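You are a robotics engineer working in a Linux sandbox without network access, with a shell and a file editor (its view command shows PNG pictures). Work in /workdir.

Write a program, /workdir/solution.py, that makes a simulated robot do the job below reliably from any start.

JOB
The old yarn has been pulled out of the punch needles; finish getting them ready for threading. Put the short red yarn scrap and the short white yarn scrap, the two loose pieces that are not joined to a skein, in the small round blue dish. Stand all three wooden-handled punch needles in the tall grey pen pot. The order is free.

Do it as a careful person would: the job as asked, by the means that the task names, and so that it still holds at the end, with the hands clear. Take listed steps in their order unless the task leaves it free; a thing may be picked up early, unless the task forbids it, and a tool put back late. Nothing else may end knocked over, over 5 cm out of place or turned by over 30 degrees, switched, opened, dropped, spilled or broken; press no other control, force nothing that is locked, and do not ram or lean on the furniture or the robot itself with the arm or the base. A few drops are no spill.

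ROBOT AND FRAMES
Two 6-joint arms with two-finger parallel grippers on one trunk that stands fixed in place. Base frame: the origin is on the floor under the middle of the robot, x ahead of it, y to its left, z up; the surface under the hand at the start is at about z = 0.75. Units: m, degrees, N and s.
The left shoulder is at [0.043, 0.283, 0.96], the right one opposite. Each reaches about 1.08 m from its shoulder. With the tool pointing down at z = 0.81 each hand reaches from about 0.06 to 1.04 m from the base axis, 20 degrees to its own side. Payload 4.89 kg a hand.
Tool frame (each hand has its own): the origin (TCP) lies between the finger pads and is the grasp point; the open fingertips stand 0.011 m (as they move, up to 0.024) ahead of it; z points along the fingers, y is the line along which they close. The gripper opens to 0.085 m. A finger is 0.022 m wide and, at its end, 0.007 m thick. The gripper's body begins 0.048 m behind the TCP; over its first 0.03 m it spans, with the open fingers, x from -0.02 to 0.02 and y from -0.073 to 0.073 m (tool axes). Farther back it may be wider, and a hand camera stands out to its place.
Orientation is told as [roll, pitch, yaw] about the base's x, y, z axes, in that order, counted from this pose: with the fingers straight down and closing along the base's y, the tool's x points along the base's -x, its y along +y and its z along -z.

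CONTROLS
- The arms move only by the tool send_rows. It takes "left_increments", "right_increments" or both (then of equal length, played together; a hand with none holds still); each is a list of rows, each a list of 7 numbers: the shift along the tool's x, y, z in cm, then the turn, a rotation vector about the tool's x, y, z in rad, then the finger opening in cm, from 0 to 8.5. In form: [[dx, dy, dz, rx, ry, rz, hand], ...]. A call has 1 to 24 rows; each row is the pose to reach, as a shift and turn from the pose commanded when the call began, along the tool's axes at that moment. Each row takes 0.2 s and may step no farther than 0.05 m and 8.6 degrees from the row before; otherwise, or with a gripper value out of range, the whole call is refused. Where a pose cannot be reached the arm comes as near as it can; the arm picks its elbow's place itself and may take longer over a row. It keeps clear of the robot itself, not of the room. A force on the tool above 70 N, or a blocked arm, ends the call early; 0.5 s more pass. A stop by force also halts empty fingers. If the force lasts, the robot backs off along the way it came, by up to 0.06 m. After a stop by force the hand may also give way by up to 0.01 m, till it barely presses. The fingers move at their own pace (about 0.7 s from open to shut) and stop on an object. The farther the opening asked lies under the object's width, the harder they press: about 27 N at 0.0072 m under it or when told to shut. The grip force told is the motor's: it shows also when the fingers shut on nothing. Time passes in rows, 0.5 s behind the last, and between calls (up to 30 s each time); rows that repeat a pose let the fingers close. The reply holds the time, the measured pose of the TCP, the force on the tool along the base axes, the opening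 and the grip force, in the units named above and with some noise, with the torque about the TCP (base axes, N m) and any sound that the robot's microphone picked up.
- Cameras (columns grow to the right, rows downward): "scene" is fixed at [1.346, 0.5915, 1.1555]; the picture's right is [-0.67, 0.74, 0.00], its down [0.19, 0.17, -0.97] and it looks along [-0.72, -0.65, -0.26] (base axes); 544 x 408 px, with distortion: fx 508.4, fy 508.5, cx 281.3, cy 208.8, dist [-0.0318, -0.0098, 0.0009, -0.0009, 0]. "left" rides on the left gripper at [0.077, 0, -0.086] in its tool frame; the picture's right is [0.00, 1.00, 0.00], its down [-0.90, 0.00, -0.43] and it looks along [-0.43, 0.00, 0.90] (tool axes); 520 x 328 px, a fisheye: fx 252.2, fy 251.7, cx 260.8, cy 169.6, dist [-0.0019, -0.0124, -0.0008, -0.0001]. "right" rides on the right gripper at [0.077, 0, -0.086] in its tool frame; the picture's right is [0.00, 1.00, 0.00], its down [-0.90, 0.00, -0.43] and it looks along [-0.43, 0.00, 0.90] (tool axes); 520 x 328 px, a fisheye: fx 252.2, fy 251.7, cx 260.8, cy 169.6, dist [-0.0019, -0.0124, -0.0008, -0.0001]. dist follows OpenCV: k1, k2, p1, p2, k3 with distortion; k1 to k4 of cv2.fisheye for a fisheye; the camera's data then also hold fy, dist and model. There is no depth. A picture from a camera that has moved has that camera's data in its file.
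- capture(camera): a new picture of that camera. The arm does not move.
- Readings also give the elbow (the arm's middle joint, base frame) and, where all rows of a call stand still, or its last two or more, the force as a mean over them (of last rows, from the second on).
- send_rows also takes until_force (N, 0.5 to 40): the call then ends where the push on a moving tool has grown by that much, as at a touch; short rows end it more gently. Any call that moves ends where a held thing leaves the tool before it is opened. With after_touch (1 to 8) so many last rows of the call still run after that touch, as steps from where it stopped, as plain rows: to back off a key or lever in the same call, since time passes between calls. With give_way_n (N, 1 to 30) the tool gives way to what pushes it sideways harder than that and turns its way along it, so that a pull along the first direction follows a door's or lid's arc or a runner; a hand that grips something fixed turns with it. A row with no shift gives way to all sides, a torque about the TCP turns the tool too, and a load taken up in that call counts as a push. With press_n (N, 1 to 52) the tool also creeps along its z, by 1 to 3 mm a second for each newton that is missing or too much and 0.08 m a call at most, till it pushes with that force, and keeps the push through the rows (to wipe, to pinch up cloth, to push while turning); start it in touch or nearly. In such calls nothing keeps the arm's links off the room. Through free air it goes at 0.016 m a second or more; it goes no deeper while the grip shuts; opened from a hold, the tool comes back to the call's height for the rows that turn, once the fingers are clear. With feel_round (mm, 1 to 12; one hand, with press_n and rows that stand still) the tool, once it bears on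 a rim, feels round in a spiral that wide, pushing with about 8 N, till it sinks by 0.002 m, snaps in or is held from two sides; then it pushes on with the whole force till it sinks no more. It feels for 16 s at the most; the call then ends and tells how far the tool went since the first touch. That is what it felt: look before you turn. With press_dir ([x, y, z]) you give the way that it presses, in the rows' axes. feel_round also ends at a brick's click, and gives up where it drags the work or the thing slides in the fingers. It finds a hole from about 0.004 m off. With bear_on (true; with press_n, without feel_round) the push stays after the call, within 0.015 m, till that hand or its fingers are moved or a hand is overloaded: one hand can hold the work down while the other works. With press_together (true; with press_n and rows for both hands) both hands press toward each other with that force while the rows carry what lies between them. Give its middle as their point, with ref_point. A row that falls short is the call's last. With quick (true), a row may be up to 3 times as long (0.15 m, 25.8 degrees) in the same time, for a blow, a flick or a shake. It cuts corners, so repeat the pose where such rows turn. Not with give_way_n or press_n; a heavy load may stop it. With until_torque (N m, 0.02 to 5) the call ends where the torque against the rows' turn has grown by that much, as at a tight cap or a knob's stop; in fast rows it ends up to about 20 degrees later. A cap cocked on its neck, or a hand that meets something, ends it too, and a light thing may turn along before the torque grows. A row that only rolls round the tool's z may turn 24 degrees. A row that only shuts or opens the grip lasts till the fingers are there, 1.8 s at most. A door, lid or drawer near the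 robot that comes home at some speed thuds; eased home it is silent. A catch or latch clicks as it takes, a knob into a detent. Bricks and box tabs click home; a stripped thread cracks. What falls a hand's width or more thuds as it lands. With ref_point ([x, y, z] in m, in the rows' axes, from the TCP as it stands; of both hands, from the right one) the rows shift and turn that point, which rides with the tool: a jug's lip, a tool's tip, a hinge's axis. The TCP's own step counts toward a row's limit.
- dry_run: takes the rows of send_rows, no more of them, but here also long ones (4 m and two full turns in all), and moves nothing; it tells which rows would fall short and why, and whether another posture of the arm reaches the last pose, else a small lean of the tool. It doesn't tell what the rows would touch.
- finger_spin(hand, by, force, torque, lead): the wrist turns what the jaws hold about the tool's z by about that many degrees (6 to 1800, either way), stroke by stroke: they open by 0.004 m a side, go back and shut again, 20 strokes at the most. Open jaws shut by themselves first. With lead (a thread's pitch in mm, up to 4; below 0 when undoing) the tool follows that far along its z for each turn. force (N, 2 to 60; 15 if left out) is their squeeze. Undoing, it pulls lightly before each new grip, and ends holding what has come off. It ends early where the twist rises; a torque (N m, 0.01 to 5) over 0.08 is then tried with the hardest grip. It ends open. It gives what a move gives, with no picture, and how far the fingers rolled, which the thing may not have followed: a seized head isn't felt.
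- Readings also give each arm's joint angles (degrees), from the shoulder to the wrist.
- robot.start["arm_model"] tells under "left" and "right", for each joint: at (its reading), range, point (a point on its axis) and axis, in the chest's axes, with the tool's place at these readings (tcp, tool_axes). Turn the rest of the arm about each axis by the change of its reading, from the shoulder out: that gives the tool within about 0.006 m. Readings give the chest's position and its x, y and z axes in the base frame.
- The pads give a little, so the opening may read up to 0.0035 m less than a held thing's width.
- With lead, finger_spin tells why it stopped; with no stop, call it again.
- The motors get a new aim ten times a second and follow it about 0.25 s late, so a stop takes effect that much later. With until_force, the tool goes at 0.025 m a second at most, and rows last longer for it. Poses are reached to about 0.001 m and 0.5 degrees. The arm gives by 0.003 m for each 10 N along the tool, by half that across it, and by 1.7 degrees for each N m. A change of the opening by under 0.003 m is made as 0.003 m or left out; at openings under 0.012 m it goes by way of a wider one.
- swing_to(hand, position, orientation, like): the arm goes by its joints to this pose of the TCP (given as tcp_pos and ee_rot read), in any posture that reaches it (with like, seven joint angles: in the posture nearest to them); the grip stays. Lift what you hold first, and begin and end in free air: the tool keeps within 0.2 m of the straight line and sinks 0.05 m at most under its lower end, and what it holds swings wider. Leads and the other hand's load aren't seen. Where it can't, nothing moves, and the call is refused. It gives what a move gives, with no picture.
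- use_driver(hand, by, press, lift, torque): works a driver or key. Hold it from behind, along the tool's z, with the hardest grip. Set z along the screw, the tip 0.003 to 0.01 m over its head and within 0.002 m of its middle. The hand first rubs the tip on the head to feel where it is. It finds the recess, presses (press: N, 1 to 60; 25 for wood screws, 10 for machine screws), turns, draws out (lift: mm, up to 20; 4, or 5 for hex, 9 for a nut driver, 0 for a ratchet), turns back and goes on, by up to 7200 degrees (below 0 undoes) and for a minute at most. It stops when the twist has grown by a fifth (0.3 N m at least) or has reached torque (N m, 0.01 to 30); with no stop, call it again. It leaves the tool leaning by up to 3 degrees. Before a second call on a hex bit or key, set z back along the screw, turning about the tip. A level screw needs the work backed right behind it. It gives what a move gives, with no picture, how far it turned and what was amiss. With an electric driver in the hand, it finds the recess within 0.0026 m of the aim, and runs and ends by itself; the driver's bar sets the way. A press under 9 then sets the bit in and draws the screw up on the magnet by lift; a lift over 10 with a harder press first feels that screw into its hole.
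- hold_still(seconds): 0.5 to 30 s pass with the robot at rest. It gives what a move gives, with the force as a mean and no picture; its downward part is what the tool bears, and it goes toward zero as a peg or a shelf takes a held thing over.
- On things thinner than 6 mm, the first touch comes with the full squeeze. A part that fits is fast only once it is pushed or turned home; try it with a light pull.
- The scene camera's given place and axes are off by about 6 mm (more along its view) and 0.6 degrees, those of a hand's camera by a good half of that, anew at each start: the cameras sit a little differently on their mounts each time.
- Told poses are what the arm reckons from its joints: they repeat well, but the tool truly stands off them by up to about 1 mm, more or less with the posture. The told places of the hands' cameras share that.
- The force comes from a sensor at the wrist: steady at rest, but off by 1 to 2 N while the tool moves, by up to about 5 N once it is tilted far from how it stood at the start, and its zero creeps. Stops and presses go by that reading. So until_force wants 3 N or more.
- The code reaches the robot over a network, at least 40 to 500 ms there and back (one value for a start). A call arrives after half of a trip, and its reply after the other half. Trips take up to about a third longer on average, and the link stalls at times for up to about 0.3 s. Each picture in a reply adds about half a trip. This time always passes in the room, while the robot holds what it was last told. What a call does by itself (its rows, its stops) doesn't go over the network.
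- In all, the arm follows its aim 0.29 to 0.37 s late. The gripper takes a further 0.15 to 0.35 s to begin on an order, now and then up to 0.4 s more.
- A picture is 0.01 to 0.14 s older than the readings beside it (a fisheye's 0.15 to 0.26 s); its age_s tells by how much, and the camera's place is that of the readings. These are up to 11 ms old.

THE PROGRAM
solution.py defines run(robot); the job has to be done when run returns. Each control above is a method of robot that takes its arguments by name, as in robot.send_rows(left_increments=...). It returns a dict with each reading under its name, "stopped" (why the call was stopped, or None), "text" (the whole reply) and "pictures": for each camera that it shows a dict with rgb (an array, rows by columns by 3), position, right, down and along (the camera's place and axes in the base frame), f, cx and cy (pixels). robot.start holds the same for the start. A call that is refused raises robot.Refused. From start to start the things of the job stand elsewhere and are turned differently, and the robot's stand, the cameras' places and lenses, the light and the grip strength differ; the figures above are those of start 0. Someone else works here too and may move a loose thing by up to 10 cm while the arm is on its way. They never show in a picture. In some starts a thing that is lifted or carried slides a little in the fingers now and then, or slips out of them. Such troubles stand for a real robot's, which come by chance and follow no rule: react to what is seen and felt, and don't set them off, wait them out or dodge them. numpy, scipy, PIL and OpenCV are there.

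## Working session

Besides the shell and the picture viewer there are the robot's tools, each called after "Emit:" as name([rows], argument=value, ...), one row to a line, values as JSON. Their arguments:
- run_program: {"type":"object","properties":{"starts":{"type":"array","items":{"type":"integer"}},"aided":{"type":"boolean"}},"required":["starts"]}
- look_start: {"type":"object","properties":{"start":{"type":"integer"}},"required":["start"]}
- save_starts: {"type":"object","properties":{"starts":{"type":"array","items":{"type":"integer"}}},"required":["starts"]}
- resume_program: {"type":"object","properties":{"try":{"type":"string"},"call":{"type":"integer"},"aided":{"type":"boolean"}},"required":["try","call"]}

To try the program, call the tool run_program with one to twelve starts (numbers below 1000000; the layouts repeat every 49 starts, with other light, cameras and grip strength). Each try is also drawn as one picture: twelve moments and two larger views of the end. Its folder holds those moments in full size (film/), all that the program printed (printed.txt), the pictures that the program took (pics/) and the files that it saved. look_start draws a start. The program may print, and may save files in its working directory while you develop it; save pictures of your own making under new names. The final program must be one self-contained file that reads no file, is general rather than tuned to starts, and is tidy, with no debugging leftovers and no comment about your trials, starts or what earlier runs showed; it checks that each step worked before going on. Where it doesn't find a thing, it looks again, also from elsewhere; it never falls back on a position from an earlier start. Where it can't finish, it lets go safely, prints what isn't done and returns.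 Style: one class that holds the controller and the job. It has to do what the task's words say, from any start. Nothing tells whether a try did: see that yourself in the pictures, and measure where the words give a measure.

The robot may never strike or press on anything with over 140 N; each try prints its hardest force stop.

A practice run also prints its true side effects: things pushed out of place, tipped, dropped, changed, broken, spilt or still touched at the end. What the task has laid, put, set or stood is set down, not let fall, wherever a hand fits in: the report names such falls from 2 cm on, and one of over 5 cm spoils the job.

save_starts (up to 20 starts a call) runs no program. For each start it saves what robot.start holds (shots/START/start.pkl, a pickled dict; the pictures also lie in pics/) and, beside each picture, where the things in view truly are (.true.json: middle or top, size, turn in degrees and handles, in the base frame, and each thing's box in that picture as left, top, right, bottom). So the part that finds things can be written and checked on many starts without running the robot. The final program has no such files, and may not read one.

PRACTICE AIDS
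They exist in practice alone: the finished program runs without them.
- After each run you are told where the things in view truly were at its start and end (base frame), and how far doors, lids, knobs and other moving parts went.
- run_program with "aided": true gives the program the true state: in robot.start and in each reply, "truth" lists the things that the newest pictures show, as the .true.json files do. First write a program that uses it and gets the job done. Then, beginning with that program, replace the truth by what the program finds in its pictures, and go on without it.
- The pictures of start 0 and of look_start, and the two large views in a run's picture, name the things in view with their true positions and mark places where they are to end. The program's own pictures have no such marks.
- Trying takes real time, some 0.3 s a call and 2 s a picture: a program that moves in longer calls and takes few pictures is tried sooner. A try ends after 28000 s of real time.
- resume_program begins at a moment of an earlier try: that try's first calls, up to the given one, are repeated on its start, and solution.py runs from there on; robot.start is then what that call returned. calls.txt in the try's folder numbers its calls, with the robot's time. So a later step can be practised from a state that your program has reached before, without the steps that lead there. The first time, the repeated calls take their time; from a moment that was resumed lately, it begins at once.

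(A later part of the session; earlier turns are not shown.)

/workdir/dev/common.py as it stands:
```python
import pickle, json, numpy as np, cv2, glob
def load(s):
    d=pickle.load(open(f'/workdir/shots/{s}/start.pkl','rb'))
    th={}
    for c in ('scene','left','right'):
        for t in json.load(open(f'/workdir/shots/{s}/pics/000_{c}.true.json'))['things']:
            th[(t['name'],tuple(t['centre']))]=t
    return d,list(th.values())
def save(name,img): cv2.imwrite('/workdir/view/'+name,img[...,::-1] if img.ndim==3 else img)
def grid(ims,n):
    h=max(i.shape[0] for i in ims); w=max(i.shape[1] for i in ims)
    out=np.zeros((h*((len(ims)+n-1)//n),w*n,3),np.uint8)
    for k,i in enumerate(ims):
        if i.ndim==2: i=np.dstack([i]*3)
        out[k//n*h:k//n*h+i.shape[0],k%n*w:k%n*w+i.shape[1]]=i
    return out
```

View /workdir/view/g0a.png

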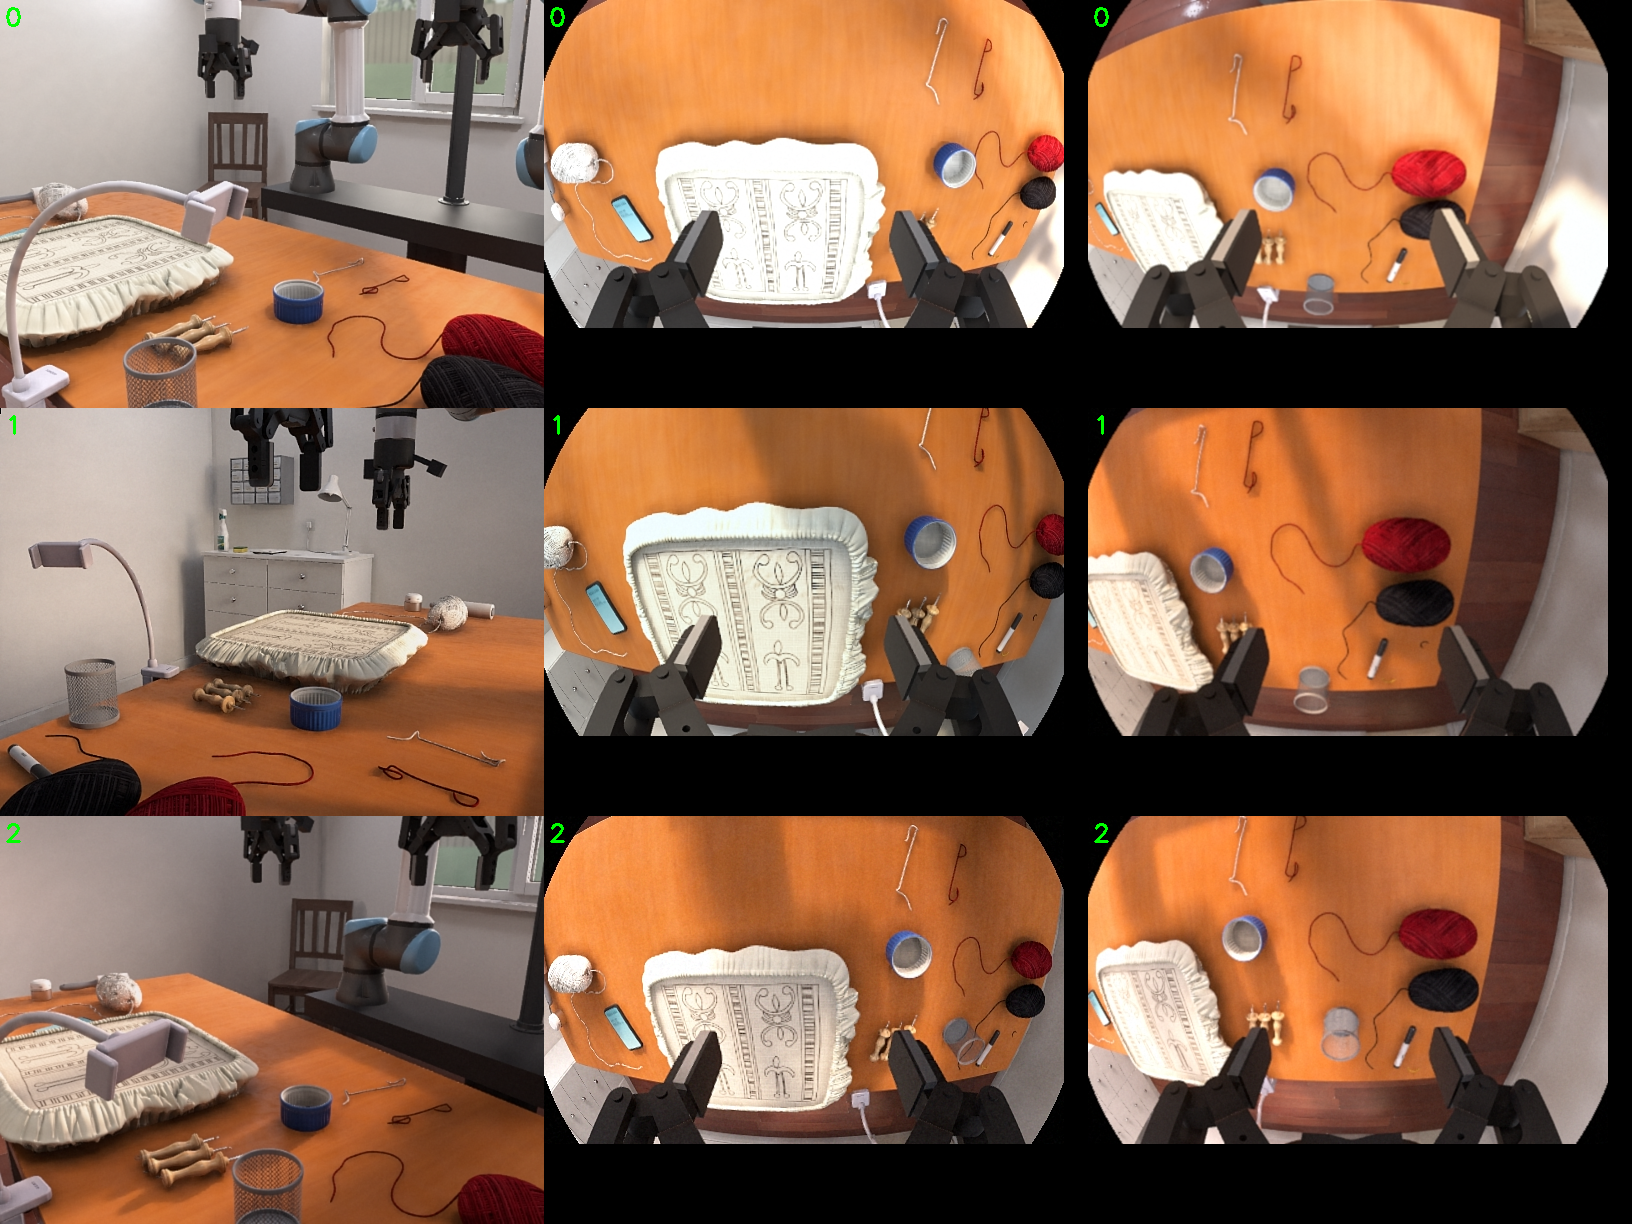

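```bash
cd /workdir/dev; python3 -c "
from common import *
ims=[]
for s in [4,6,7,12,13,16,18,24,11]:
    d,th=load(s)
    im=d['pictures']['scene']['rgb'].copy(); cv2.putText(im,str(s),(5,25),0,0.8,(0,255,0),2); ims.append(im)
save('a.png',grid(ims,3))
names={}
for s in range(30):
    d,th=load(s)
    n=[t for t in th if t['name']=='punch needle' and t['size'][0]==0.136][0]['centre']
    g=lambda nm:np.round(np.array([t for t in th if t['name']==nm][0]['centre'])-n,3)[:2]
    print(s,n[:2],'dish',g('dish for yarn ends'),'pot',g('pen pot'))
    for t in th: names.setdefault(t['name'],(s,n,t))
for k,v in names.items(): print(k,v)
"
```

```text
0 [0.899, 0.014] dish [-0.19   0.053] pot [0.149 0.131]
1 [0.799, -0.036] dish [-0.183 -0.007] pot [0.142 0.187]
2 [0.799, -0.036] dish [-0.226 -0.006] pot [-0.01   0.189]
3 [0.799, -0.036] dish [-0.235 -0.007] pot [0.161 0.085]
4 [0.849, -0.036] dish [-0.193  0.053] pot [0.038 0.135]
5 [0.849, -0.036] dish [-0.226 -0.022] pot [-0.038  0.187]
6 [0.799, -0.086] dish [-0.254  0.004] pot [0.069 0.194]
7 [0.849, -0.036] dish [-0.237 -0.012] pot [0.169 0.178]
8 [0.799, 0.014] dish [-0.26   0.068] pot [0.159 0.089]
9 [0.899, 0.014] dish [-0.25  -0.023] pot [0.062 0.158]
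10 [0.799, 0.014] dish [-0.243  0.059] pot [0.028 0.146]
11 [0.899, -0.036] dish [-0.186 -0.011] pot [0.135 0.119]
12 [0.849, -0.036] dish [-0.148  0.025] pot [0.119 0.186]
13 [0.849, -0.086] dish [-0.252  0.009] pot [0.116 0.145]
14 [0.899, -0.036] dish [-0.247  0.028] pot [0.129 0.181]
15 [0.849, -0.086] dish [-0.264  0.043] pot [0.048 0.162]
16 [0.849, -0.036] dish [-0.17   0.035] pot [-0.03   0.158]
17 [0.849, -0.036] dish [-0.246 -0.004] pot [0.049 0.142]
18 [0.799, -0.086] dish [-0.191 -0.012] pot [0.052 0.145]
19 [0.899, -0.086] dish [-0.195  0.045] pot [0.141 0.184]
20 [0.849, -0.036] dish [-0.177 -0.009] pot [0.024 0.186]
21 [0.899, -0.086] dish [-0.199  0.063] pot [0.032 0.177]
22 [0.849, 0.014] dish [-0.24   0.037] pot [0.098 0.148]
23 [0.799, 0.014] dish [-0.194 -0.006] pot [0.052 0.19 ]
24 [0.849, -0.086] dish [-0.174 -0.014] pot [0.153 0.049]
25 [0.849, -0.086] dish [-0.211 -0.004] pot [0.054 0.189]
26 [0.899, -0.086] dish [-0.233  0.007] pot [0.121 0.139]
27 [0.849, -0.036] dish [-0.25   0.055] pot [0.139 0.203]
28 [0.899, -0.036] dish [-0.235 -0.01 ] pot [0.058 0.16 ]
29 [0.899, -0.086] dish [-0.166  0.034] pot [0.104 0.19 ]
white yarn scrap (0, [0.899, 0.014, 0.764], {'name': 'white yarn scrap', 'centre': [0.492, -0.001, 0.753], 'corners': [[0.417, 0.004, 0.755], [0.551, -0.022, 0.758], [0.588, 0.012, 0.754], [0.421, 0.016, 0.758]], 'top_z': 0.76, 'box': [370, 12, 420, 108]})
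dish for yarn ends (0, [0.899, 0.014, 0.764], {'name': 'dish for yarn ends', 'centre': [0.709, 0.067, 0.773], 'size': [0.09, 0.088, 0.046], 'yaw': 134.0, 'tilt': 0, 'foot_top_z': [0.75, 0.796], 'box': [388, 142, 431, 189]})
red yarn scrap (0, [0.899, 0.014, 0.764], {'name': 'red yarn scrap', 'centre': [0.502, 0.116, 0.753], 'corners': [[0.43, 0.124, 0.755], [0.568, 0.101, 0.751], [0.568, 0.101, 0.751], [0.435, 0.137, 0.751]], 'top_z': 0.759, 'box': [416, 30, 460, 105]})
punch needle (0, [0.899, 0.014, 0.764], {'name': 'punch needle', 'centre': [0.901, -0.017, 0.764], 'size': [0.132, 0.03, 0.03], 'yaw': 171.0, 'tilt': 162, 'foot_top_z': [0.743, 0.785]})
pen pot (0, [0.899, 0.014, 0.764], {'name': 'pen pot', 'centre': [1.048, 0.145, 0.799], 'size': [0.08, 0.08, 0.098], 'yaw': 12.0, 'tilt': 0, 'foot_top_z': [0.75, 0.848]})
yarn skein (0, [0.899, 0.014, 0.764], {'name': 'yarn skein', 'centre': [0.664, 0.4, 0.79], 'size': [0.167, 0.09, 0.079], 'yaw': 90.0, 'tilt': 0, 'foot_top_z': [0.75, 0.829], 'box': [482, 131, 521, 172]})
red yarn (0, [0.899, 0.014, 0.764], {'name': 'red yarn', 'centre': [0.695, 0.211, 0.753], 'corners': [[0.634, 0.18, 0.751], [0.691, 0.139, 0.751], [0.786, 0.2, 0.751], [0.665, 0.317, 0.787]], 'top_z': 0.787, 'box': [429, 129, 488, 190]})
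embroidery frame (1, [0.799, -0.036, 0.764], {'name': 'embroidery frame', 'centre': [0.795, -0.38, 0.787], 'size': [0.497, 0.483, 0.075], 'yaw': 90.0, 'tilt': 0, 'foot_top_z': [0.75, 0.825], 'box': [82, 96, 333, 298]})
black yarn (3, [0.799, -0.036, 0.764], {'name': 'black yarn', 'centre': [0.812, 0.246, 0.754], 'corners': [[0.69, 0.291, 0.775], [0.934, 0.224, 0.751], [0.953, 0.238, 0.751], [0.69, 0.297, 0.787]], 'top_z': 0.787, 'box': [416, 189, 468, 257]})
phone holder's jaw (4, [0.849, -0.036, 0.764], {'name': "phone holder's jaw", 'centre': [1.019, 0.201, 1.034], 'handles': [[1.024, 0.212, 1.032]], 'moves': 'slides', 'axis': [0.9, 0.43, 0.0], 'now': -0.0, 'shut_open': [0.0, 0.02]})
marker pen (6, [0.799, -0.086, 0.764], {'name': 'marker pen', 'centre': [0.87, 0.265, 0.759], 'size': [0.135, 0.02, 0.018], 'yaw': 168.0, 'tilt': 0, 'foot_top_z': [0.75, 0.768], 'box': [441, 201, 466, 241]})
black yarn snippet (16, [0.849, -0.036, 0.764], {'name': 'black yarn snippet', 'centre': [0.88, 0.429, 0.751], 'corners': [[0.873, 0.427, 0.751], [0.883, 0.422, 0.751], [0.893, 0.429, 0.751], [0.879, 0.44, 0.751]], 'top_z': 0.751})
```

View /workdir/view/a.png

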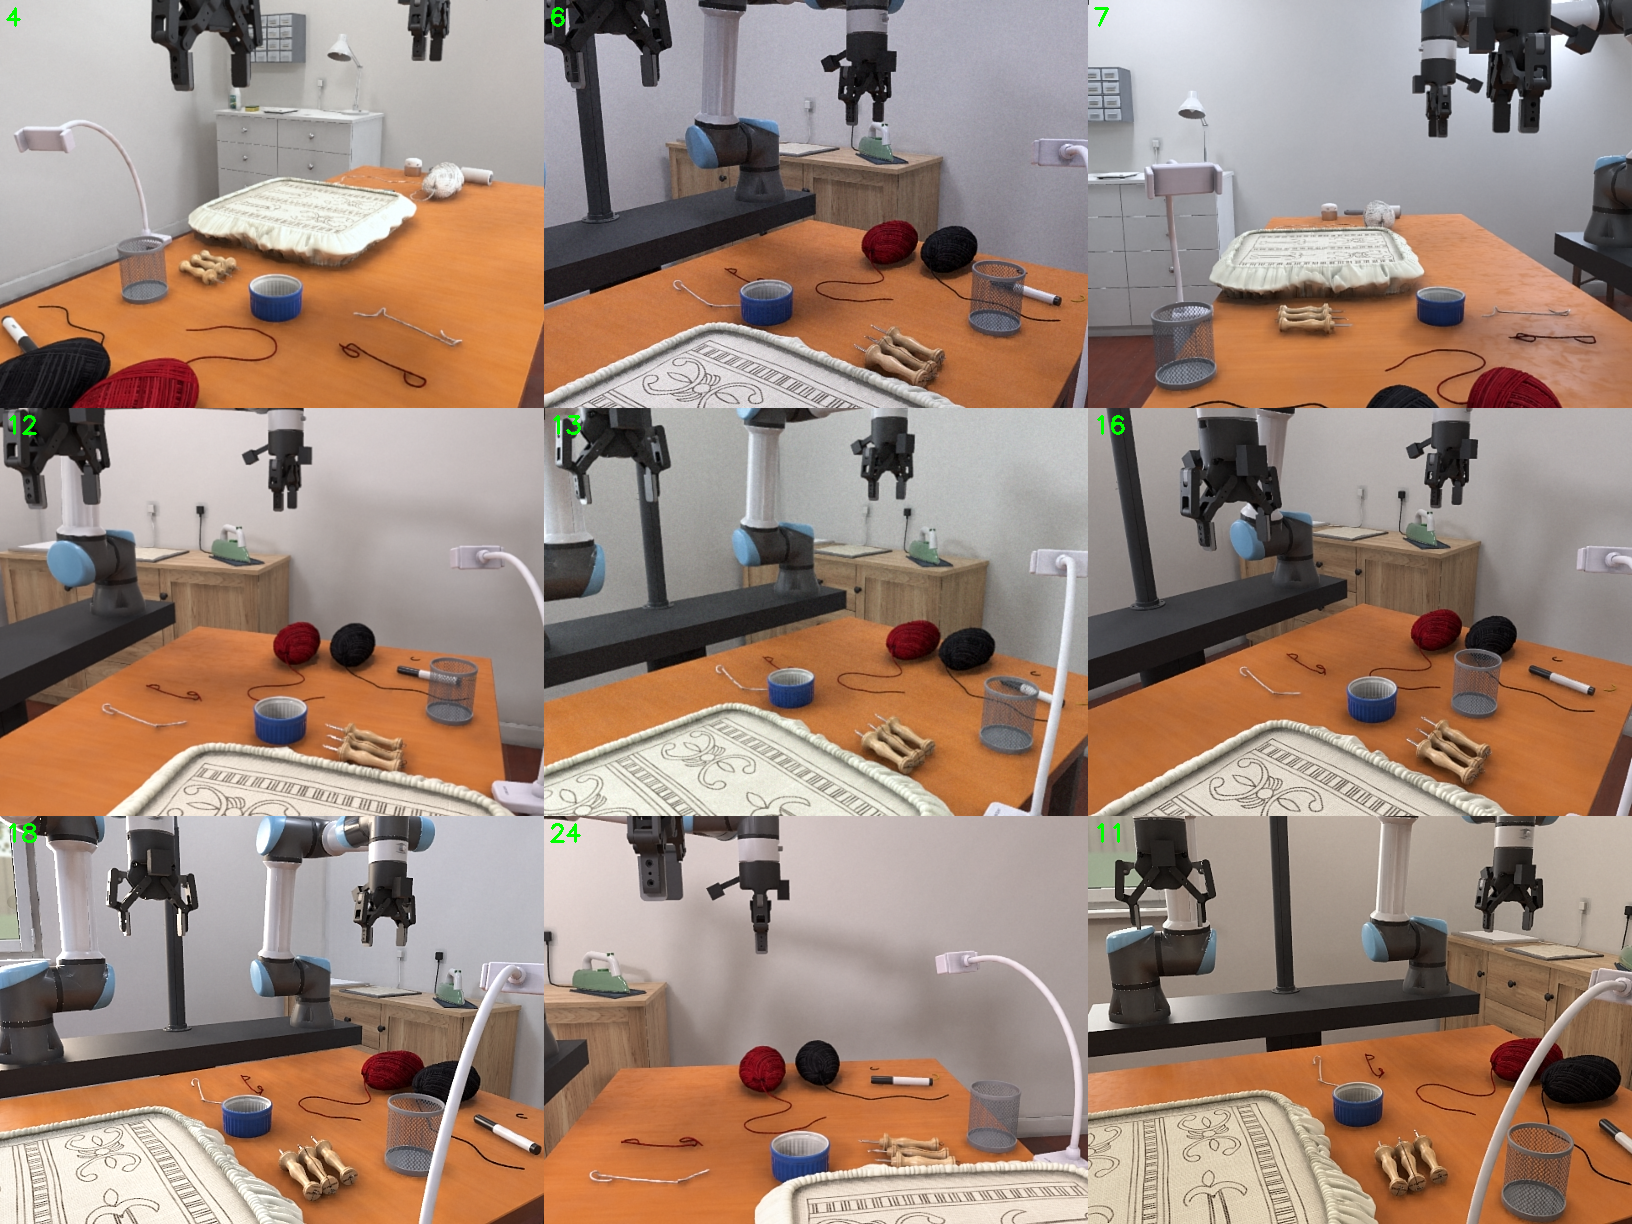

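```bash
cd /workdir/dev; cat >> common.py <<'E'
def project(p,P):
    P=np.asarray(P,float); d=P-np.array(p['position']); x=d@np.array(p['right']); y=d@np.array(p['down']); z=d@np.array(p['along']); k=p['dist']
    if p['model']=='fisheye':
        r=np.hypot(x,y)+1e-12; t=np.arctan2(r,z); t2=t*t
        s=t*(1+t2*(k[0]+t2*(k[1]+t2*(k[2]+t2*k[3]))))/r
        return np.stack([p['cx']+p['f']*x*s,p['cy']+p['fy']*y*s],-1)
    a,b=x/z,y/z; r2=a*a+b*b; s=1+r2*(k[0]+r2*(k[1]+r2*k[4]))
    return np.stack([p['cx']+p['f']*(a*s+2*k[2]*a*b+k[3]*(r2+2*a*a)),p['cy']+p['fy']*(b*s+k[2]*(r2+2*b*b)+2*k[3]*a*b)],-1)
def rays(p,uv):
    uv=np.asarray(uv,float).reshape(-1,2)
    K=np.array([[p['f'],0,p['cx']],[0,p['fy'],p['cy']],[0,0,1]])
    if p['model']=='fisheye': n=cv2.fisheye.undistortPoints(uv[:,None],K,np.array(p['dist'],float))[:,0]
    else: n=cv2.undistortPoints(uv[:,None],K,np.array(p['dist'],float))[:,0]
    d=n[:,:1]*np.array(p['right'])+n[:,1:]*np.array(p['down'])+np.array(p['along'])
    return d/np.linalg.norm(d,axis=1,keepdims=True)
E
python3 -c "
from common import *
ims=[]
for s,h,pl in [(24,'left','x'),(7,'right','x'),(18,'right','y')]:
    d,th=load(s); p=d['pictures']['scene']; T=np.array(d[h+'_tcp_pos'])
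    Z=5; im=cv2.resize((255*(p['rgb']/255)**0.6).astype(np.uint8),None,fx=Z,fy=Z,interpolation=cv2.INTER_CUBIC)
    for a in np.arange(-0.12,0.121,0.02):
        for b in np.arange(-0.02,0.3,0.02):
            u=project(p,T+([a,0,b] if pl=='x' else [0,a,b])); cv2.circle(im,tuple(((u+0.5)*Z).astype(int).tolist()),3 if abs(a)<1e-6 or abs(b-round(b,1))<1e-6 else 2,(255,0,0) if abs(a)<1e-6 or abs(b-round(b,1))<1e-6 else (0,255,0),-1)
    u=(project(p,T)*Z).astype(int)
    ims.append(im[0:900,max(0,u[0]-330):u[0]+330])
save('a.png',grid(ims,3))
"
```

```text
(no output)
```

View /workdir/view/a.png

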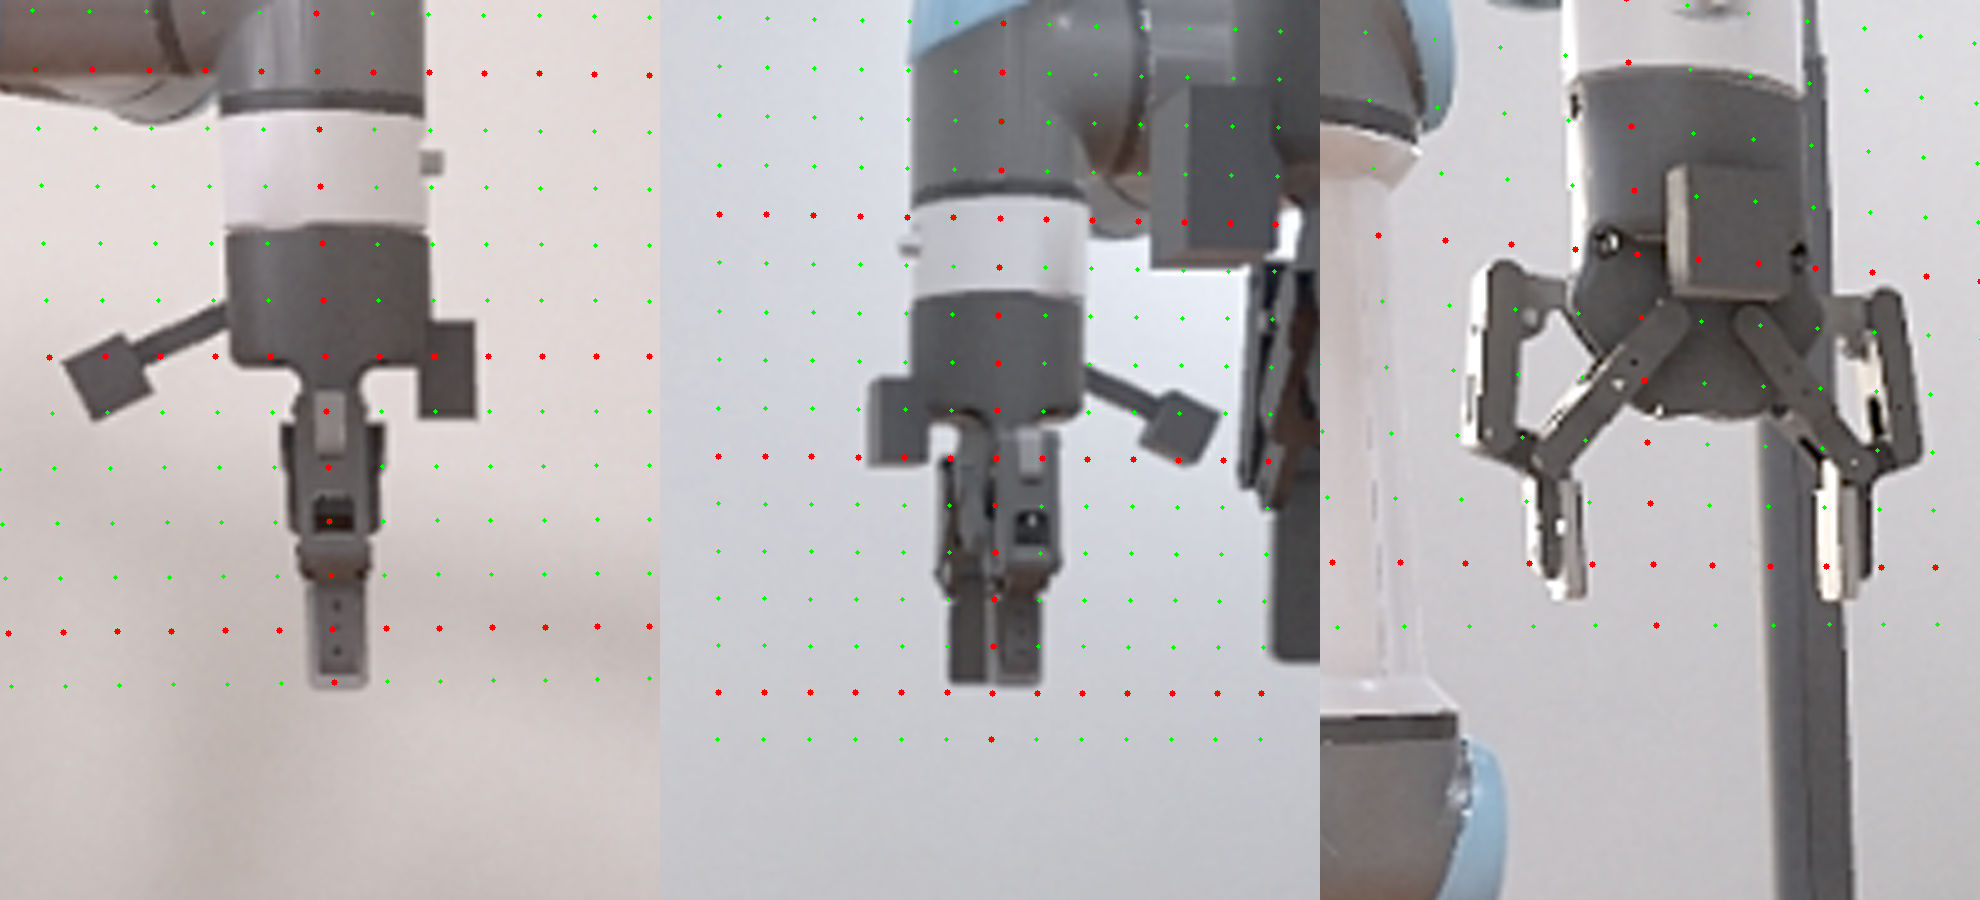

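```bash
cd /workdir/dev; cat > holder.py <<'E'
from common import *
from scipy.optimize import least_squares
obs={4:[(73,122),(105,138),(130,170),(143,205),(147,232)],24:[(456,146),(496,172),(524,224),(533,284),(533,334)],
0:[(185,195),(150,187),(110,186),(60,202),(25,250),(12,310),(20,375)],7:[(82,200),(86,250),(91,300)],18:[(515,156),(480,204),(450,284),(425,404)],11:[(532,169),(472,204),(432,264),(407,344),(399,404)]}
D={}
for s in range(30):
    d,th=load(s); n=[t for t in th if t['name']=='punch needle' and t['size'][0]==0.136][0]['centre']
    D[s]=(d['pictures']['scene'],np.array([n[0],n[1],0]))
t=np.linspace(0,1,400)[:,None]
def bez(c): c=c.reshape(4,3); return (1-t)**3*c[0]+3*t*(1-t)**2*c[1]+3*t*t*(1-t)*c[2]+t**3*c[3]
c0=np.array([[.21,0,.78],[.21,0,.95],[.2,.08,1.06],[.15,.2,1.04]]).ravel()
def res(c):
    B=bez(c); r=[]
    for s,o in obs.items():
        uv=project(D[s][0],B+D[s][1])
        for q in o: r.append(np.linalg.norm(uv-q,axis=1).min())
    return np.r_[r,(c-c0)*10]
r=least_squares(res,c0,diff_step=1e-3); print(r.fun.round(1)); B=bez(r.x); print(B[::40].round(3),B[-1])
ims=[]
ax=np.array([.9,.43,0]); ay=np.array([-.43,.9,0]); C=np.array([0.135,0.215,1.034])
for s in [0,1,2,4,7,24,12,13,18]:
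    p,o=D[s]; Z=3; im=cv2.resize(p['rgb'],None,fx=Z,fy=Z,interpolation=cv2.INTER_CUBIC)
    for u in project(p,B[::20]+o): cv2.circle(im,tuple(((u+.5)*Z).astype(int).tolist()),3,(255,0,0),-1)
    cs=[C+o+a*ax*0.048+b*ay*0.02+[0,0,c*0.02] for a in(-1,1) for b in (-1,1) for c in (-1,1)]
    U=((project(p,cs)+.5)*Z).astype(int)
    for i in range(8):
        for j in (1,2,4): cv2.line(im,tuple(U[i].tolist()),tuple(U[i^j].tolist()),(0,160,0),1)
    u=((project(p,C+o)+.5)*Z).astype(int); x=np.clip(u[0]-220,0,544*Z-440); y=np.clip(u[1]-150,0,408*Z-300)
    ims.append(im[y:y+300,x:x+440])
save('a.png',grid(ims,3))
E
python3 holder.py
```

```text
[ 5.4  0.2  4.7  6.4  4.   4.6  3.8  1.3  0.4  1.4  1.2  0.4  0.4  2.
  0.6  2.1  1.7  4.5  5.9  5.   0.3 11.4  3.3  4.7  0.9  3.1  7.8  2.2
  7.5  0.4 -0.6 -0.7  0.7 -0.4  2.6 -1.1  1.8 -0.6  0.1  0.9 -0. ]
[[ 0.246 -0.062  0.706]
 [ 0.25  -0.046  0.837]
 [ 0.244 -0.018  0.93 ]
 [ 0.23   0.02   0.992]
 [ 0.211  0.064  1.029]
 [ 0.191  0.112  1.046]
 [ 0.171  0.16   1.049]
 [ 0.156  0.204  1.044]
 [ 0.147  0.242  1.037]
 [ 0.149  0.271  1.033]] [0.16261293 0.2861626  1.03818939]
```

View /workdir/view/a.png

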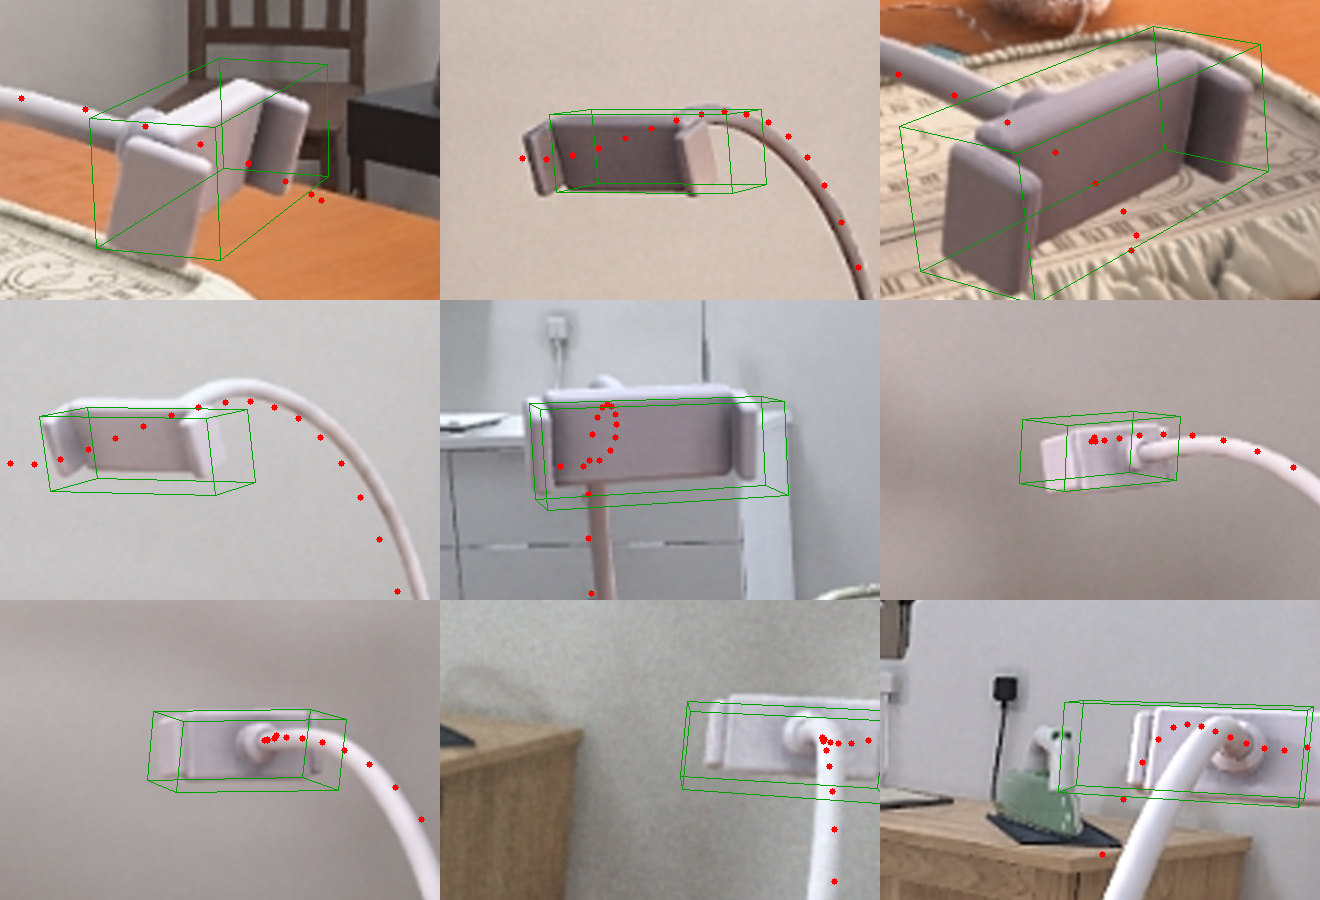

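```bash
cd /workdir; cat > dev/base.py <<'E'
import numpy as np, cv2, time
from scipy.spatial.transform import Rotation as Rot
DOWN = np.diag([-1.0, 1.0, -1.0])
def unit(v):
    v=np.asarray(v,float); return v/np.linalg.norm(v)
def aim(heading=0.0, lean=0.0, roll=0.0):
    """lean: fingers lean from straight down toward heading; roll about the tool z."""
    return Rot.from_euler('ZY',[heading,-lean],degrees=True).as_matrix()@DOWN@Rot.from_euler('z',roll,degrees=True).as_matrix()
class Base:
    def __init__(s, robot):
        s.robot=robot; s.r=robot.start; s.pose={}; s.grip={}; s.truth={}
        for h in ('left','right'):
            s.pose[h]=s.measured(h); s.grip[h]=min(0.085,s.r[h+'_gripper_width'])
    def measured(s,h):
        return np.array(s.r[h+'_tcp_pos'],float), Rot.from_euler('xyz',s.r[h+'_ee_rot'],degrees=True).as_matrix()@DOWN
    def go(s,h,way,step=0.04,turn=8.0,hold=0,**kw):
        p,R=s.pose[h]; g=s.grip[h]; rows=[]
        for w in way:
            q=p if w[0] is None else np.array(w[0],float); Q=R if w[1] is None else w[1]
            if len(w)>2: g=w[2]
            rv=Rot.from_matrix(R.T@Q).as_rotvec()
            n=max(1,int(np.ceil(max(np.linalg.norm(q-p)/step,np.degrees(np.linalg.norm(rv))/turn))))
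            rows+=[(p+(q-p)*k/n,R@Rot.from_rotvec(rv*k/n).as_matrix(),g) for k in range(1,n+1)]
            p,R=q,Q
        rows+=[rows[-1]]*hold
        for i in range(0,len(rows),24):
            p,R=s.pose[h]; part=rows[i:i+24]
            inc=[[*map(float,R.T@(q-p)*100),*map(float,Rot.from_matrix(R.T@Q).as_rotvec()),float(g*100)] for q,Q,g in part]
            s.r=s.robot.send_rows(**{h+'_increments':inc},**kw)
            s.grip[h]=part[-1][2]
            m=s.measured(h)
            print(h,'t',s.r['t'],'pos',m[0],'err',((m[0]-part[-1][0])*1000).round(1),round(np.degrees(Rot.from_matrix(m[1].T@part[-1][1]).magnitude()),2),'F',s.r[h+'_ft_force'],'T',s.r[h+'_torque'],'w',s.r[h+'_gripper_width'],s.r[h+'_finger_force'],s.r['stopped'],list(s.r['pictures']))
            if s.r['stopped'] or np.linalg.norm(m[0]-part[-1][0])>0.005:
                print(s.r['text'][:400]); s.pose[h]=m; return False
            s.pose[h]=part[-1][:2]
        return True
    def look(s,c):
        r=s.robot.capture(camera=c); s.last=r
        return r['pictures'][c]
    def things(s,name,r=None):
        return [t for t in (r or s.last)['truth'] if t['name']==name]
E
cat dev/base.py > solution.py; cat >> solution.py <<'E'
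def run(robot):
    s=Base(robot); s.last=robot.start
    print(robot.start['truth'])
    n=np.mean([t['centre'] for t in s.things('punch needle')],0); pot=np.array(s.things('pen pot')[0]['centre']); dish=np.array(s.things('dish for yarn ends')[0]['centre']); red=np.array(s.things('red yarn scrap')[0]['centre'])
    L='left'
    s.go(L,[([0.72,0.05,1.02],aim())]); print(s.r['text']); s.look(L); print(s.last['text'], s.last.keys())
    s.go(L,[([n[0],n[1],0.86],aim(-10,0))],hold=2); s.look(L)
    s.go(L,[([n[0]+0.02,n[1],0.81],aim(-10,-10))],hold=2); s.look(L)
    s.go(L,[([n[0]-0.06,n[1],0.82],aim(-10,15))],hold=2); s.look(L)
    s.go(L,[([n[0]-0.06,n[1],0.92],aim(-10,15)),([pot[0],pot[1],0.92],aim(0,0))],hold=2); s.look(L)
    s.go(L,[([dish[0],dish[1],0.92],aim(0,0)),([dish[0],dish[1],0.85],aim(0,0))],hold=2); s.look(L)
    s.go(L,[([red[0],red[1],0.85],aim(0,0))],hold=2); s.look(L)
    s.go(L,[([red[0],red[1]-0.004,0.79],aim(-8,0),0.03)],hold=3); s.look(L)
    s.go(L,[([red[0],red[1]-0.004,0.765],None)],step=0.002,until_force=4); print(s.r['text'])
    p=s.pose[L][0]
    s.go(L,[(p+[0,0,0.0008],None),(None,None,0.0)],hold=3); s.look(L)
    s.go(L,[(p+[0,0,0.05],None)],step=0.015); s.look(L); s.look('scene')
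    s.go(L,[(p+[0,0,0.18],None)],step=0.015,hold=3); s.look(L); s.look('scene'); print(s.things('red yarn scrap'))
    s.go(L,[([dish[0],dish[1],p[2]+0.18],None)],step=0.02,hold=3); s.look(L); s.look('scene'); print(s.things('red yarn scrap'))
    for z in (0.88,0.84,0.80):
        s.go(L,[([dish[0],dish[1],z],None)],step=0.01); s.look(L); s.look('scene'); print(s.things('red yarn scrap'))
    s.go(L,[(None,None,0.025)],hold=3)
    s.go(L,[([dish[0],dish[1],0.88],None)],step=0.015); s.look(L); s.look('scene'); print(s.things('red yarn scrap'))
E
```

```text
(no output)
```

Emit:
run_program(starts=[2], aided=true)

```text
start 2: the program ran to its end; ended at 43 s after 41 calls; force stops 0; side effects: none; picture: runs/003_start2/film.png
truly, at the start (base frame, m): white yarn scrap middle [0.392, -0.051, 0.753]; dish for yarn ends middle [0.573, -0.042, 0.773], turned 46.0 degrees; red yarn scrap middle [0.402, 0.066, 0.753]; punch needle middle [0.801, -0.067, 0.764], turned 171.0 degrees; pen pot middle [0.789, 0.153, 0.799], turned -34.0 degrees; punch needle middle [0.799, -0.036, 0.764], turned 168.0 degrees; punch needle middle [0.792, -0.001, 0.764], turned 170.0 degrees; red yarn middle [0.595, 0.161, 0.753]; yarn skein middle [0.564, 0.35, 0.79], turned 90.0 degrees
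truly, at the end (base frame, m): white yarn scrap middle [0.392, -0.051, 0.753]; dish for yarn ends middle [0.573, -0.042, 0.773], turned 46.0 degrees; red yarn scrap middle [0.564, -0.031, 0.779]; punch needle middle [0.801, -0.067, 0.764], turned 171.0 degrees; pen pot middle [0.789, 0.153, 0.799], turned -34.0 degrees; punch needle middle [0.799, -0.036, 0.764], turned 168.0 degrees; punch needle middle [0.792, -0.001, 0.764], turned 170.0 degrees; red yarn middle [0.595, 0.161, 0.753]; black yarn middle [0.812, 0.246, 0.754]; yarn skein middle [0.564, 0.35, 0.79], turned 90.0 degrees; embroidery frame middle [0.795, -0.38, 0.787], turned 90.0 degrees; yarn skein middle [0.689, 0.38, 0.79], turned 90.0 degrees
truly, parts that move: phone holder's jaw slides from 0 (shut) to 20 (open) mm: -0 at the start, -0 to -0 on the way, -0 at the end
on: [-0.0001, 0.0, 0.96]
chest axes: [[1.0, 0.0, 0.0], [0.0, 1.0, 0.0], [0.0, 0.0, 1.0]]
stopped in row 10 (left hand): the force on the tool changed by as much as was asked; the commanded pose now lies on the row's line, as far along as the tool got
left t 23.5 pos [0.4004 0.0626 0.775 ] err [0.  0.2 0.4] 0.0 F [-0.5, 0.3, 0.8] T [-0.04, -0.1, 0.01] w 0.0 37.1 None []
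left t 25.1 pos [0.4002 0.0627 0.8236] err [-0.2  0.3 -0.2] 0.0 F [0.7, 0.0, 0.6] T [-0.01, 0.1, -0.01] w 0.0 36.8 None []
left t 28.5 pos [0.4008 0.0622 0.9538] err [ 0.4 -0.2  0. ] 0.0 F [0.6, 0.4, -0.1] T [-0.04, 0.06, -0.02] w 0.0 36.1 None []
[{'name': 'red yarn scrap', 'centre': [0.393, 0.068, 0.904], 'corners': [[0.338, 0.07, 0.901], [0.422, 0.052, 0.892], [0.426, 0.077, 0.896], [0.346, 0.081, 0.895]], 'top_z': 0.931}]
left t 32.2 pos [ 0.5728 -0.043   0.9531] err [-0.2 -1.  -0.7] 0.0 F [-0.7, 0.7, -0.4] T [-0.11, -0.09, -0.01] w 0.0 36.1 None []
[{'name': 'red yarn scrap', 'centre': [0.565, -0.037, 0.903], 'corners': [[0.511, -0.035, 0.9], [0.594, -0.053, 0.892], [0.598, -0.028, 0.896], [0.518, -0.024, 0.894]], 'top_z': 0.93}]
left t 34.7 pos [ 0.5726 -0.043   0.8798] err [-0.4 -1.  -0.2] 0.0 F [-0.2, 0.0, 0.1] T [0.0, -0.04, 0.01] w 0.0 36.3 None []
[{'name': 'red yarn scrap', 'centre': [0.566, -0.037, 0.829], 'corners': [[0.511, -0.035, 0.826], [0.594, -0.053, 0.818], [0.598, -0.028, 0.822], [0.518, -0.024, 0.82]], 'top_z': 0.857}]
left t 36.7 pos [ 0.5729 -0.0425  0.8396] err [-0.1 -0.5 -0.4] 0.0 F [-0.6, 0.6, 0.1] T [-0.08, -0.09, -0.01] w 0.0 36.1 None []
[{'name': 'red yarn scrap', 'centre': [0.566, -0.036, 0.79], 'corners': [[0.51, -0.033, 0.789], [0.593, -0.054, 0.759], [0.599, -0.027, 0.782], [0.516, -0.021, 0.784]], 'top_z': 0.816}]
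left t 38.4 pos [ 0.5728 -0.0424  0.7992] err [-0.2 -0.4 -0.8] 0.1 F [0.8, 0.9, 0.6] T [-0.12, 0.12, 0.0] w 0.0 36.3 None []
[{'name': 'red yarn scrap', 'centre': [0.57, -0.037, 0.781], 'corners': [[0.513, -0.033, 0.81], [0.602, -0.059, 0.759], [0.607, -0.026, 0.78], [0.515, -0.022, 0.807]], 'top_z': 0.812}]
left t 40.6 pos [ 0.5728 -0.0424  0.7991] err [-0.2 -0.4 -0.9] 0.0 F [1.0, 1.0, 0.7] T [-0.13, 0.15, 0.0] w 0.0248 0.0 None []
left t 42.5 pos [ 0.5728 -0.0422  0.88  ] err [-0.2 -0.2  0. ] 0.0 F [0.2, 0.7, -0.1] T [-0.09, 0.04, -0.02] w 0.0248 0.0 None []
[{'name': 'red yarn scrap', 'centre': [0.564, -0.031, 0.779], 'corners': [[0.503, -0.048, 0.791], [0.608, -0.053, 0.767], [0.605, -0.028, 0.776], [0.504, -0.044, 0.795]], 'top_z': 0.797}]
```

```bash
cd /workdir; ls runs/003_start2 runs/003_start2/pics | tr '\n' ' '; grep -E "^left t|stopped" runs/003_start2/printed.txt | head -14 | cut -c1-220; head -12 runs/003_start2/calls.txt | cut -c1-200; cd dev; cat >> common.py <<'E'
def pics(run,cam=''):
    out=[]
    for f in sorted(glob.glob(f'/workdir/runs/{run}*/pics/*{cam}.png')):
        p=json.load(open(f[:-4]+'.json')); 
        for k in ('position','right','down','along','dist'): p[k]=np.array(p[k],float)
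        p['rgb']=cv2.imread(f)[...,::-1].copy(); p['file']=f; out.append(p)
    return out
E
python3 -c "
from common import *
P=pics('003','left'); print(len(P))
save('a.png',grid([cv2.resize(p['rgb'],None,fx=1.8,fy=1.8,interpolation=cv2.INTER_CUBIC) for p in P[-16:-10]],2))
"
```

```text
runs/003_start2: calls.txt film film.png pics printed.txt solution.py  runs/003_start2/pics: 000_left.json 000_left.png 000_right.json 000_right.png 000_scene.json 000_scene.png 002_left.json 002_left.png 004_left.json 004_left.png 007_left.json 007_left.png 009_left.json 009_left.png 011_left.json 011_left.png 014_left.json 014_left.png 017_left.json 017_left.png 019_left.json 019_left.png 023_left.json 023_left.png 025_left.json 025_left.png 026_scene.json 026_scene.png 028_left.json 028_left.png 029_scene.json 029_scene.png 031_left.json 031_left.png 032_scene.json 032_scene.png 034_left.json 034_left.png 035_scene.json 035_scene.png 037_left.json 037_left.png 038_scene.json 038_scene.png 040_left.json 040_left.png 041_scene.json 041_scene.png 044_left.json 044_left.png 045_scene.json 045_scene.png left t 2.1 pos [0.7199 0.0498 1.0207] err [-0.1 -0.2  0.7] 0.14 F [0.2, 0.8, 0.7] T [-0.12, 0.03, -0.01] w 0.0851 0.0 None []
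taken dict_keys(['stopped', 'text', 'taken', 'truth', 'pictures'])
left t 4.4 pos [ 0.7971 -0.0348  0.8599] err [-0.2 -0.1 -0.1] 0.24 F [-0.1, 0.7, -0.4] T [-0.11, -0.01, -0.01] w 0.0851 0.1 None []
left t 6.0 pos [ 0.8153 -0.0339  0.8101] err [-2.   0.8  0.1] 0.69 F [0.4, 0.2, -0.1] T [-0.04, 0.05, 0.0] w 0.0851 0.0 None []
left t 8.2 pos [ 0.7358 -0.0336  0.8199] err [-1.5  1.1 -0.1] 0.51 F [1.7, 1.4, 0.1] T [-0.18, 0.24, -0.08] w 0.0851 0.0 None []
left t 11.0 pos [0.7862 0.1546 0.9199] err [-2.8  1.6 -0.1] 0.6 F [-0.3, 0.3, 0.0] T [-0.04, -0.05, -0.02] w 0.0851 0.0 None []
left t 14.3 pos [ 0.5709 -0.041   0.8491] err [-2.1  1.  -0.9] 0.54 F [-0.2, -0.2, 0.7] T [0.03, -0.03, 0.01] w 0.0851 0.0 None []
left t 16.7 pos [0.4002 0.0671 0.8468] err [-1.8  1.1 -3.2] 0.54 F [0.9, 1.1, -0.6] T [-0.14, 0.13, -0.01] w 0.0851 0.0 None []
left t 18.5 pos [0.3999 0.0629 0.7871] err [-2.1  0.9 -2.9] 0.67 F [-0.7, 0.5, 0.7] T [-0.06, -0.1, 0.0] w 0.0301 0.0 None []
left t 21.2 pos [0.4004 0.0624 0.7738] err [-1.6  0.4  8.8] 0.62 F [-0.2, 0.7, 0.8] T [-0.09, -0.11, 0.0] w 0.0301 0.6 stopped in row 10 (left hand): the force on the tool changed by as much as was asked; the commanded p
stopped in row 10 (left hand): the force on the tool changed by as much as was asked; the commanded pose now lies on the row's line, as far along as the tool got
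left t 23.5 pos [0.4004 0.0626 0.775 ] err [0.  0.2 0.4] 0.0 F [-0.5, 0.3, 0.8] T [-0.04, -0.1, 0.01] w 0.0 37.1 None []
left t 25.1 pos [0.4002 0.0627 0.8236] err [-0.2  0.3 -0.2] 0.0 F [0.7, 0.0, 0.6] T [-0.01, 0.1, -0.01] w 0.0 36.8 None []
left t 28.5 pos [0.4008 0.0622 0.9538] err [ 0.4 -0.2  0. ] 0.0 F [0.6, 0.4, -0.1] T [-0.04, 0.06, -0.02] w 0.0 36.1 None []
1 2.1 s send_rows
2 2.2 s capture
3 4.4 s send_rows
4 4.5 s capture
5 6.0 s send_rows
6 6.1 s capture
7 8.2 s send_rows
8 8.2 s capture
9 11.0 s send_rows
10 11.1 s capture
11 14.3 s send_rows
12 14.3 s capture
17
```

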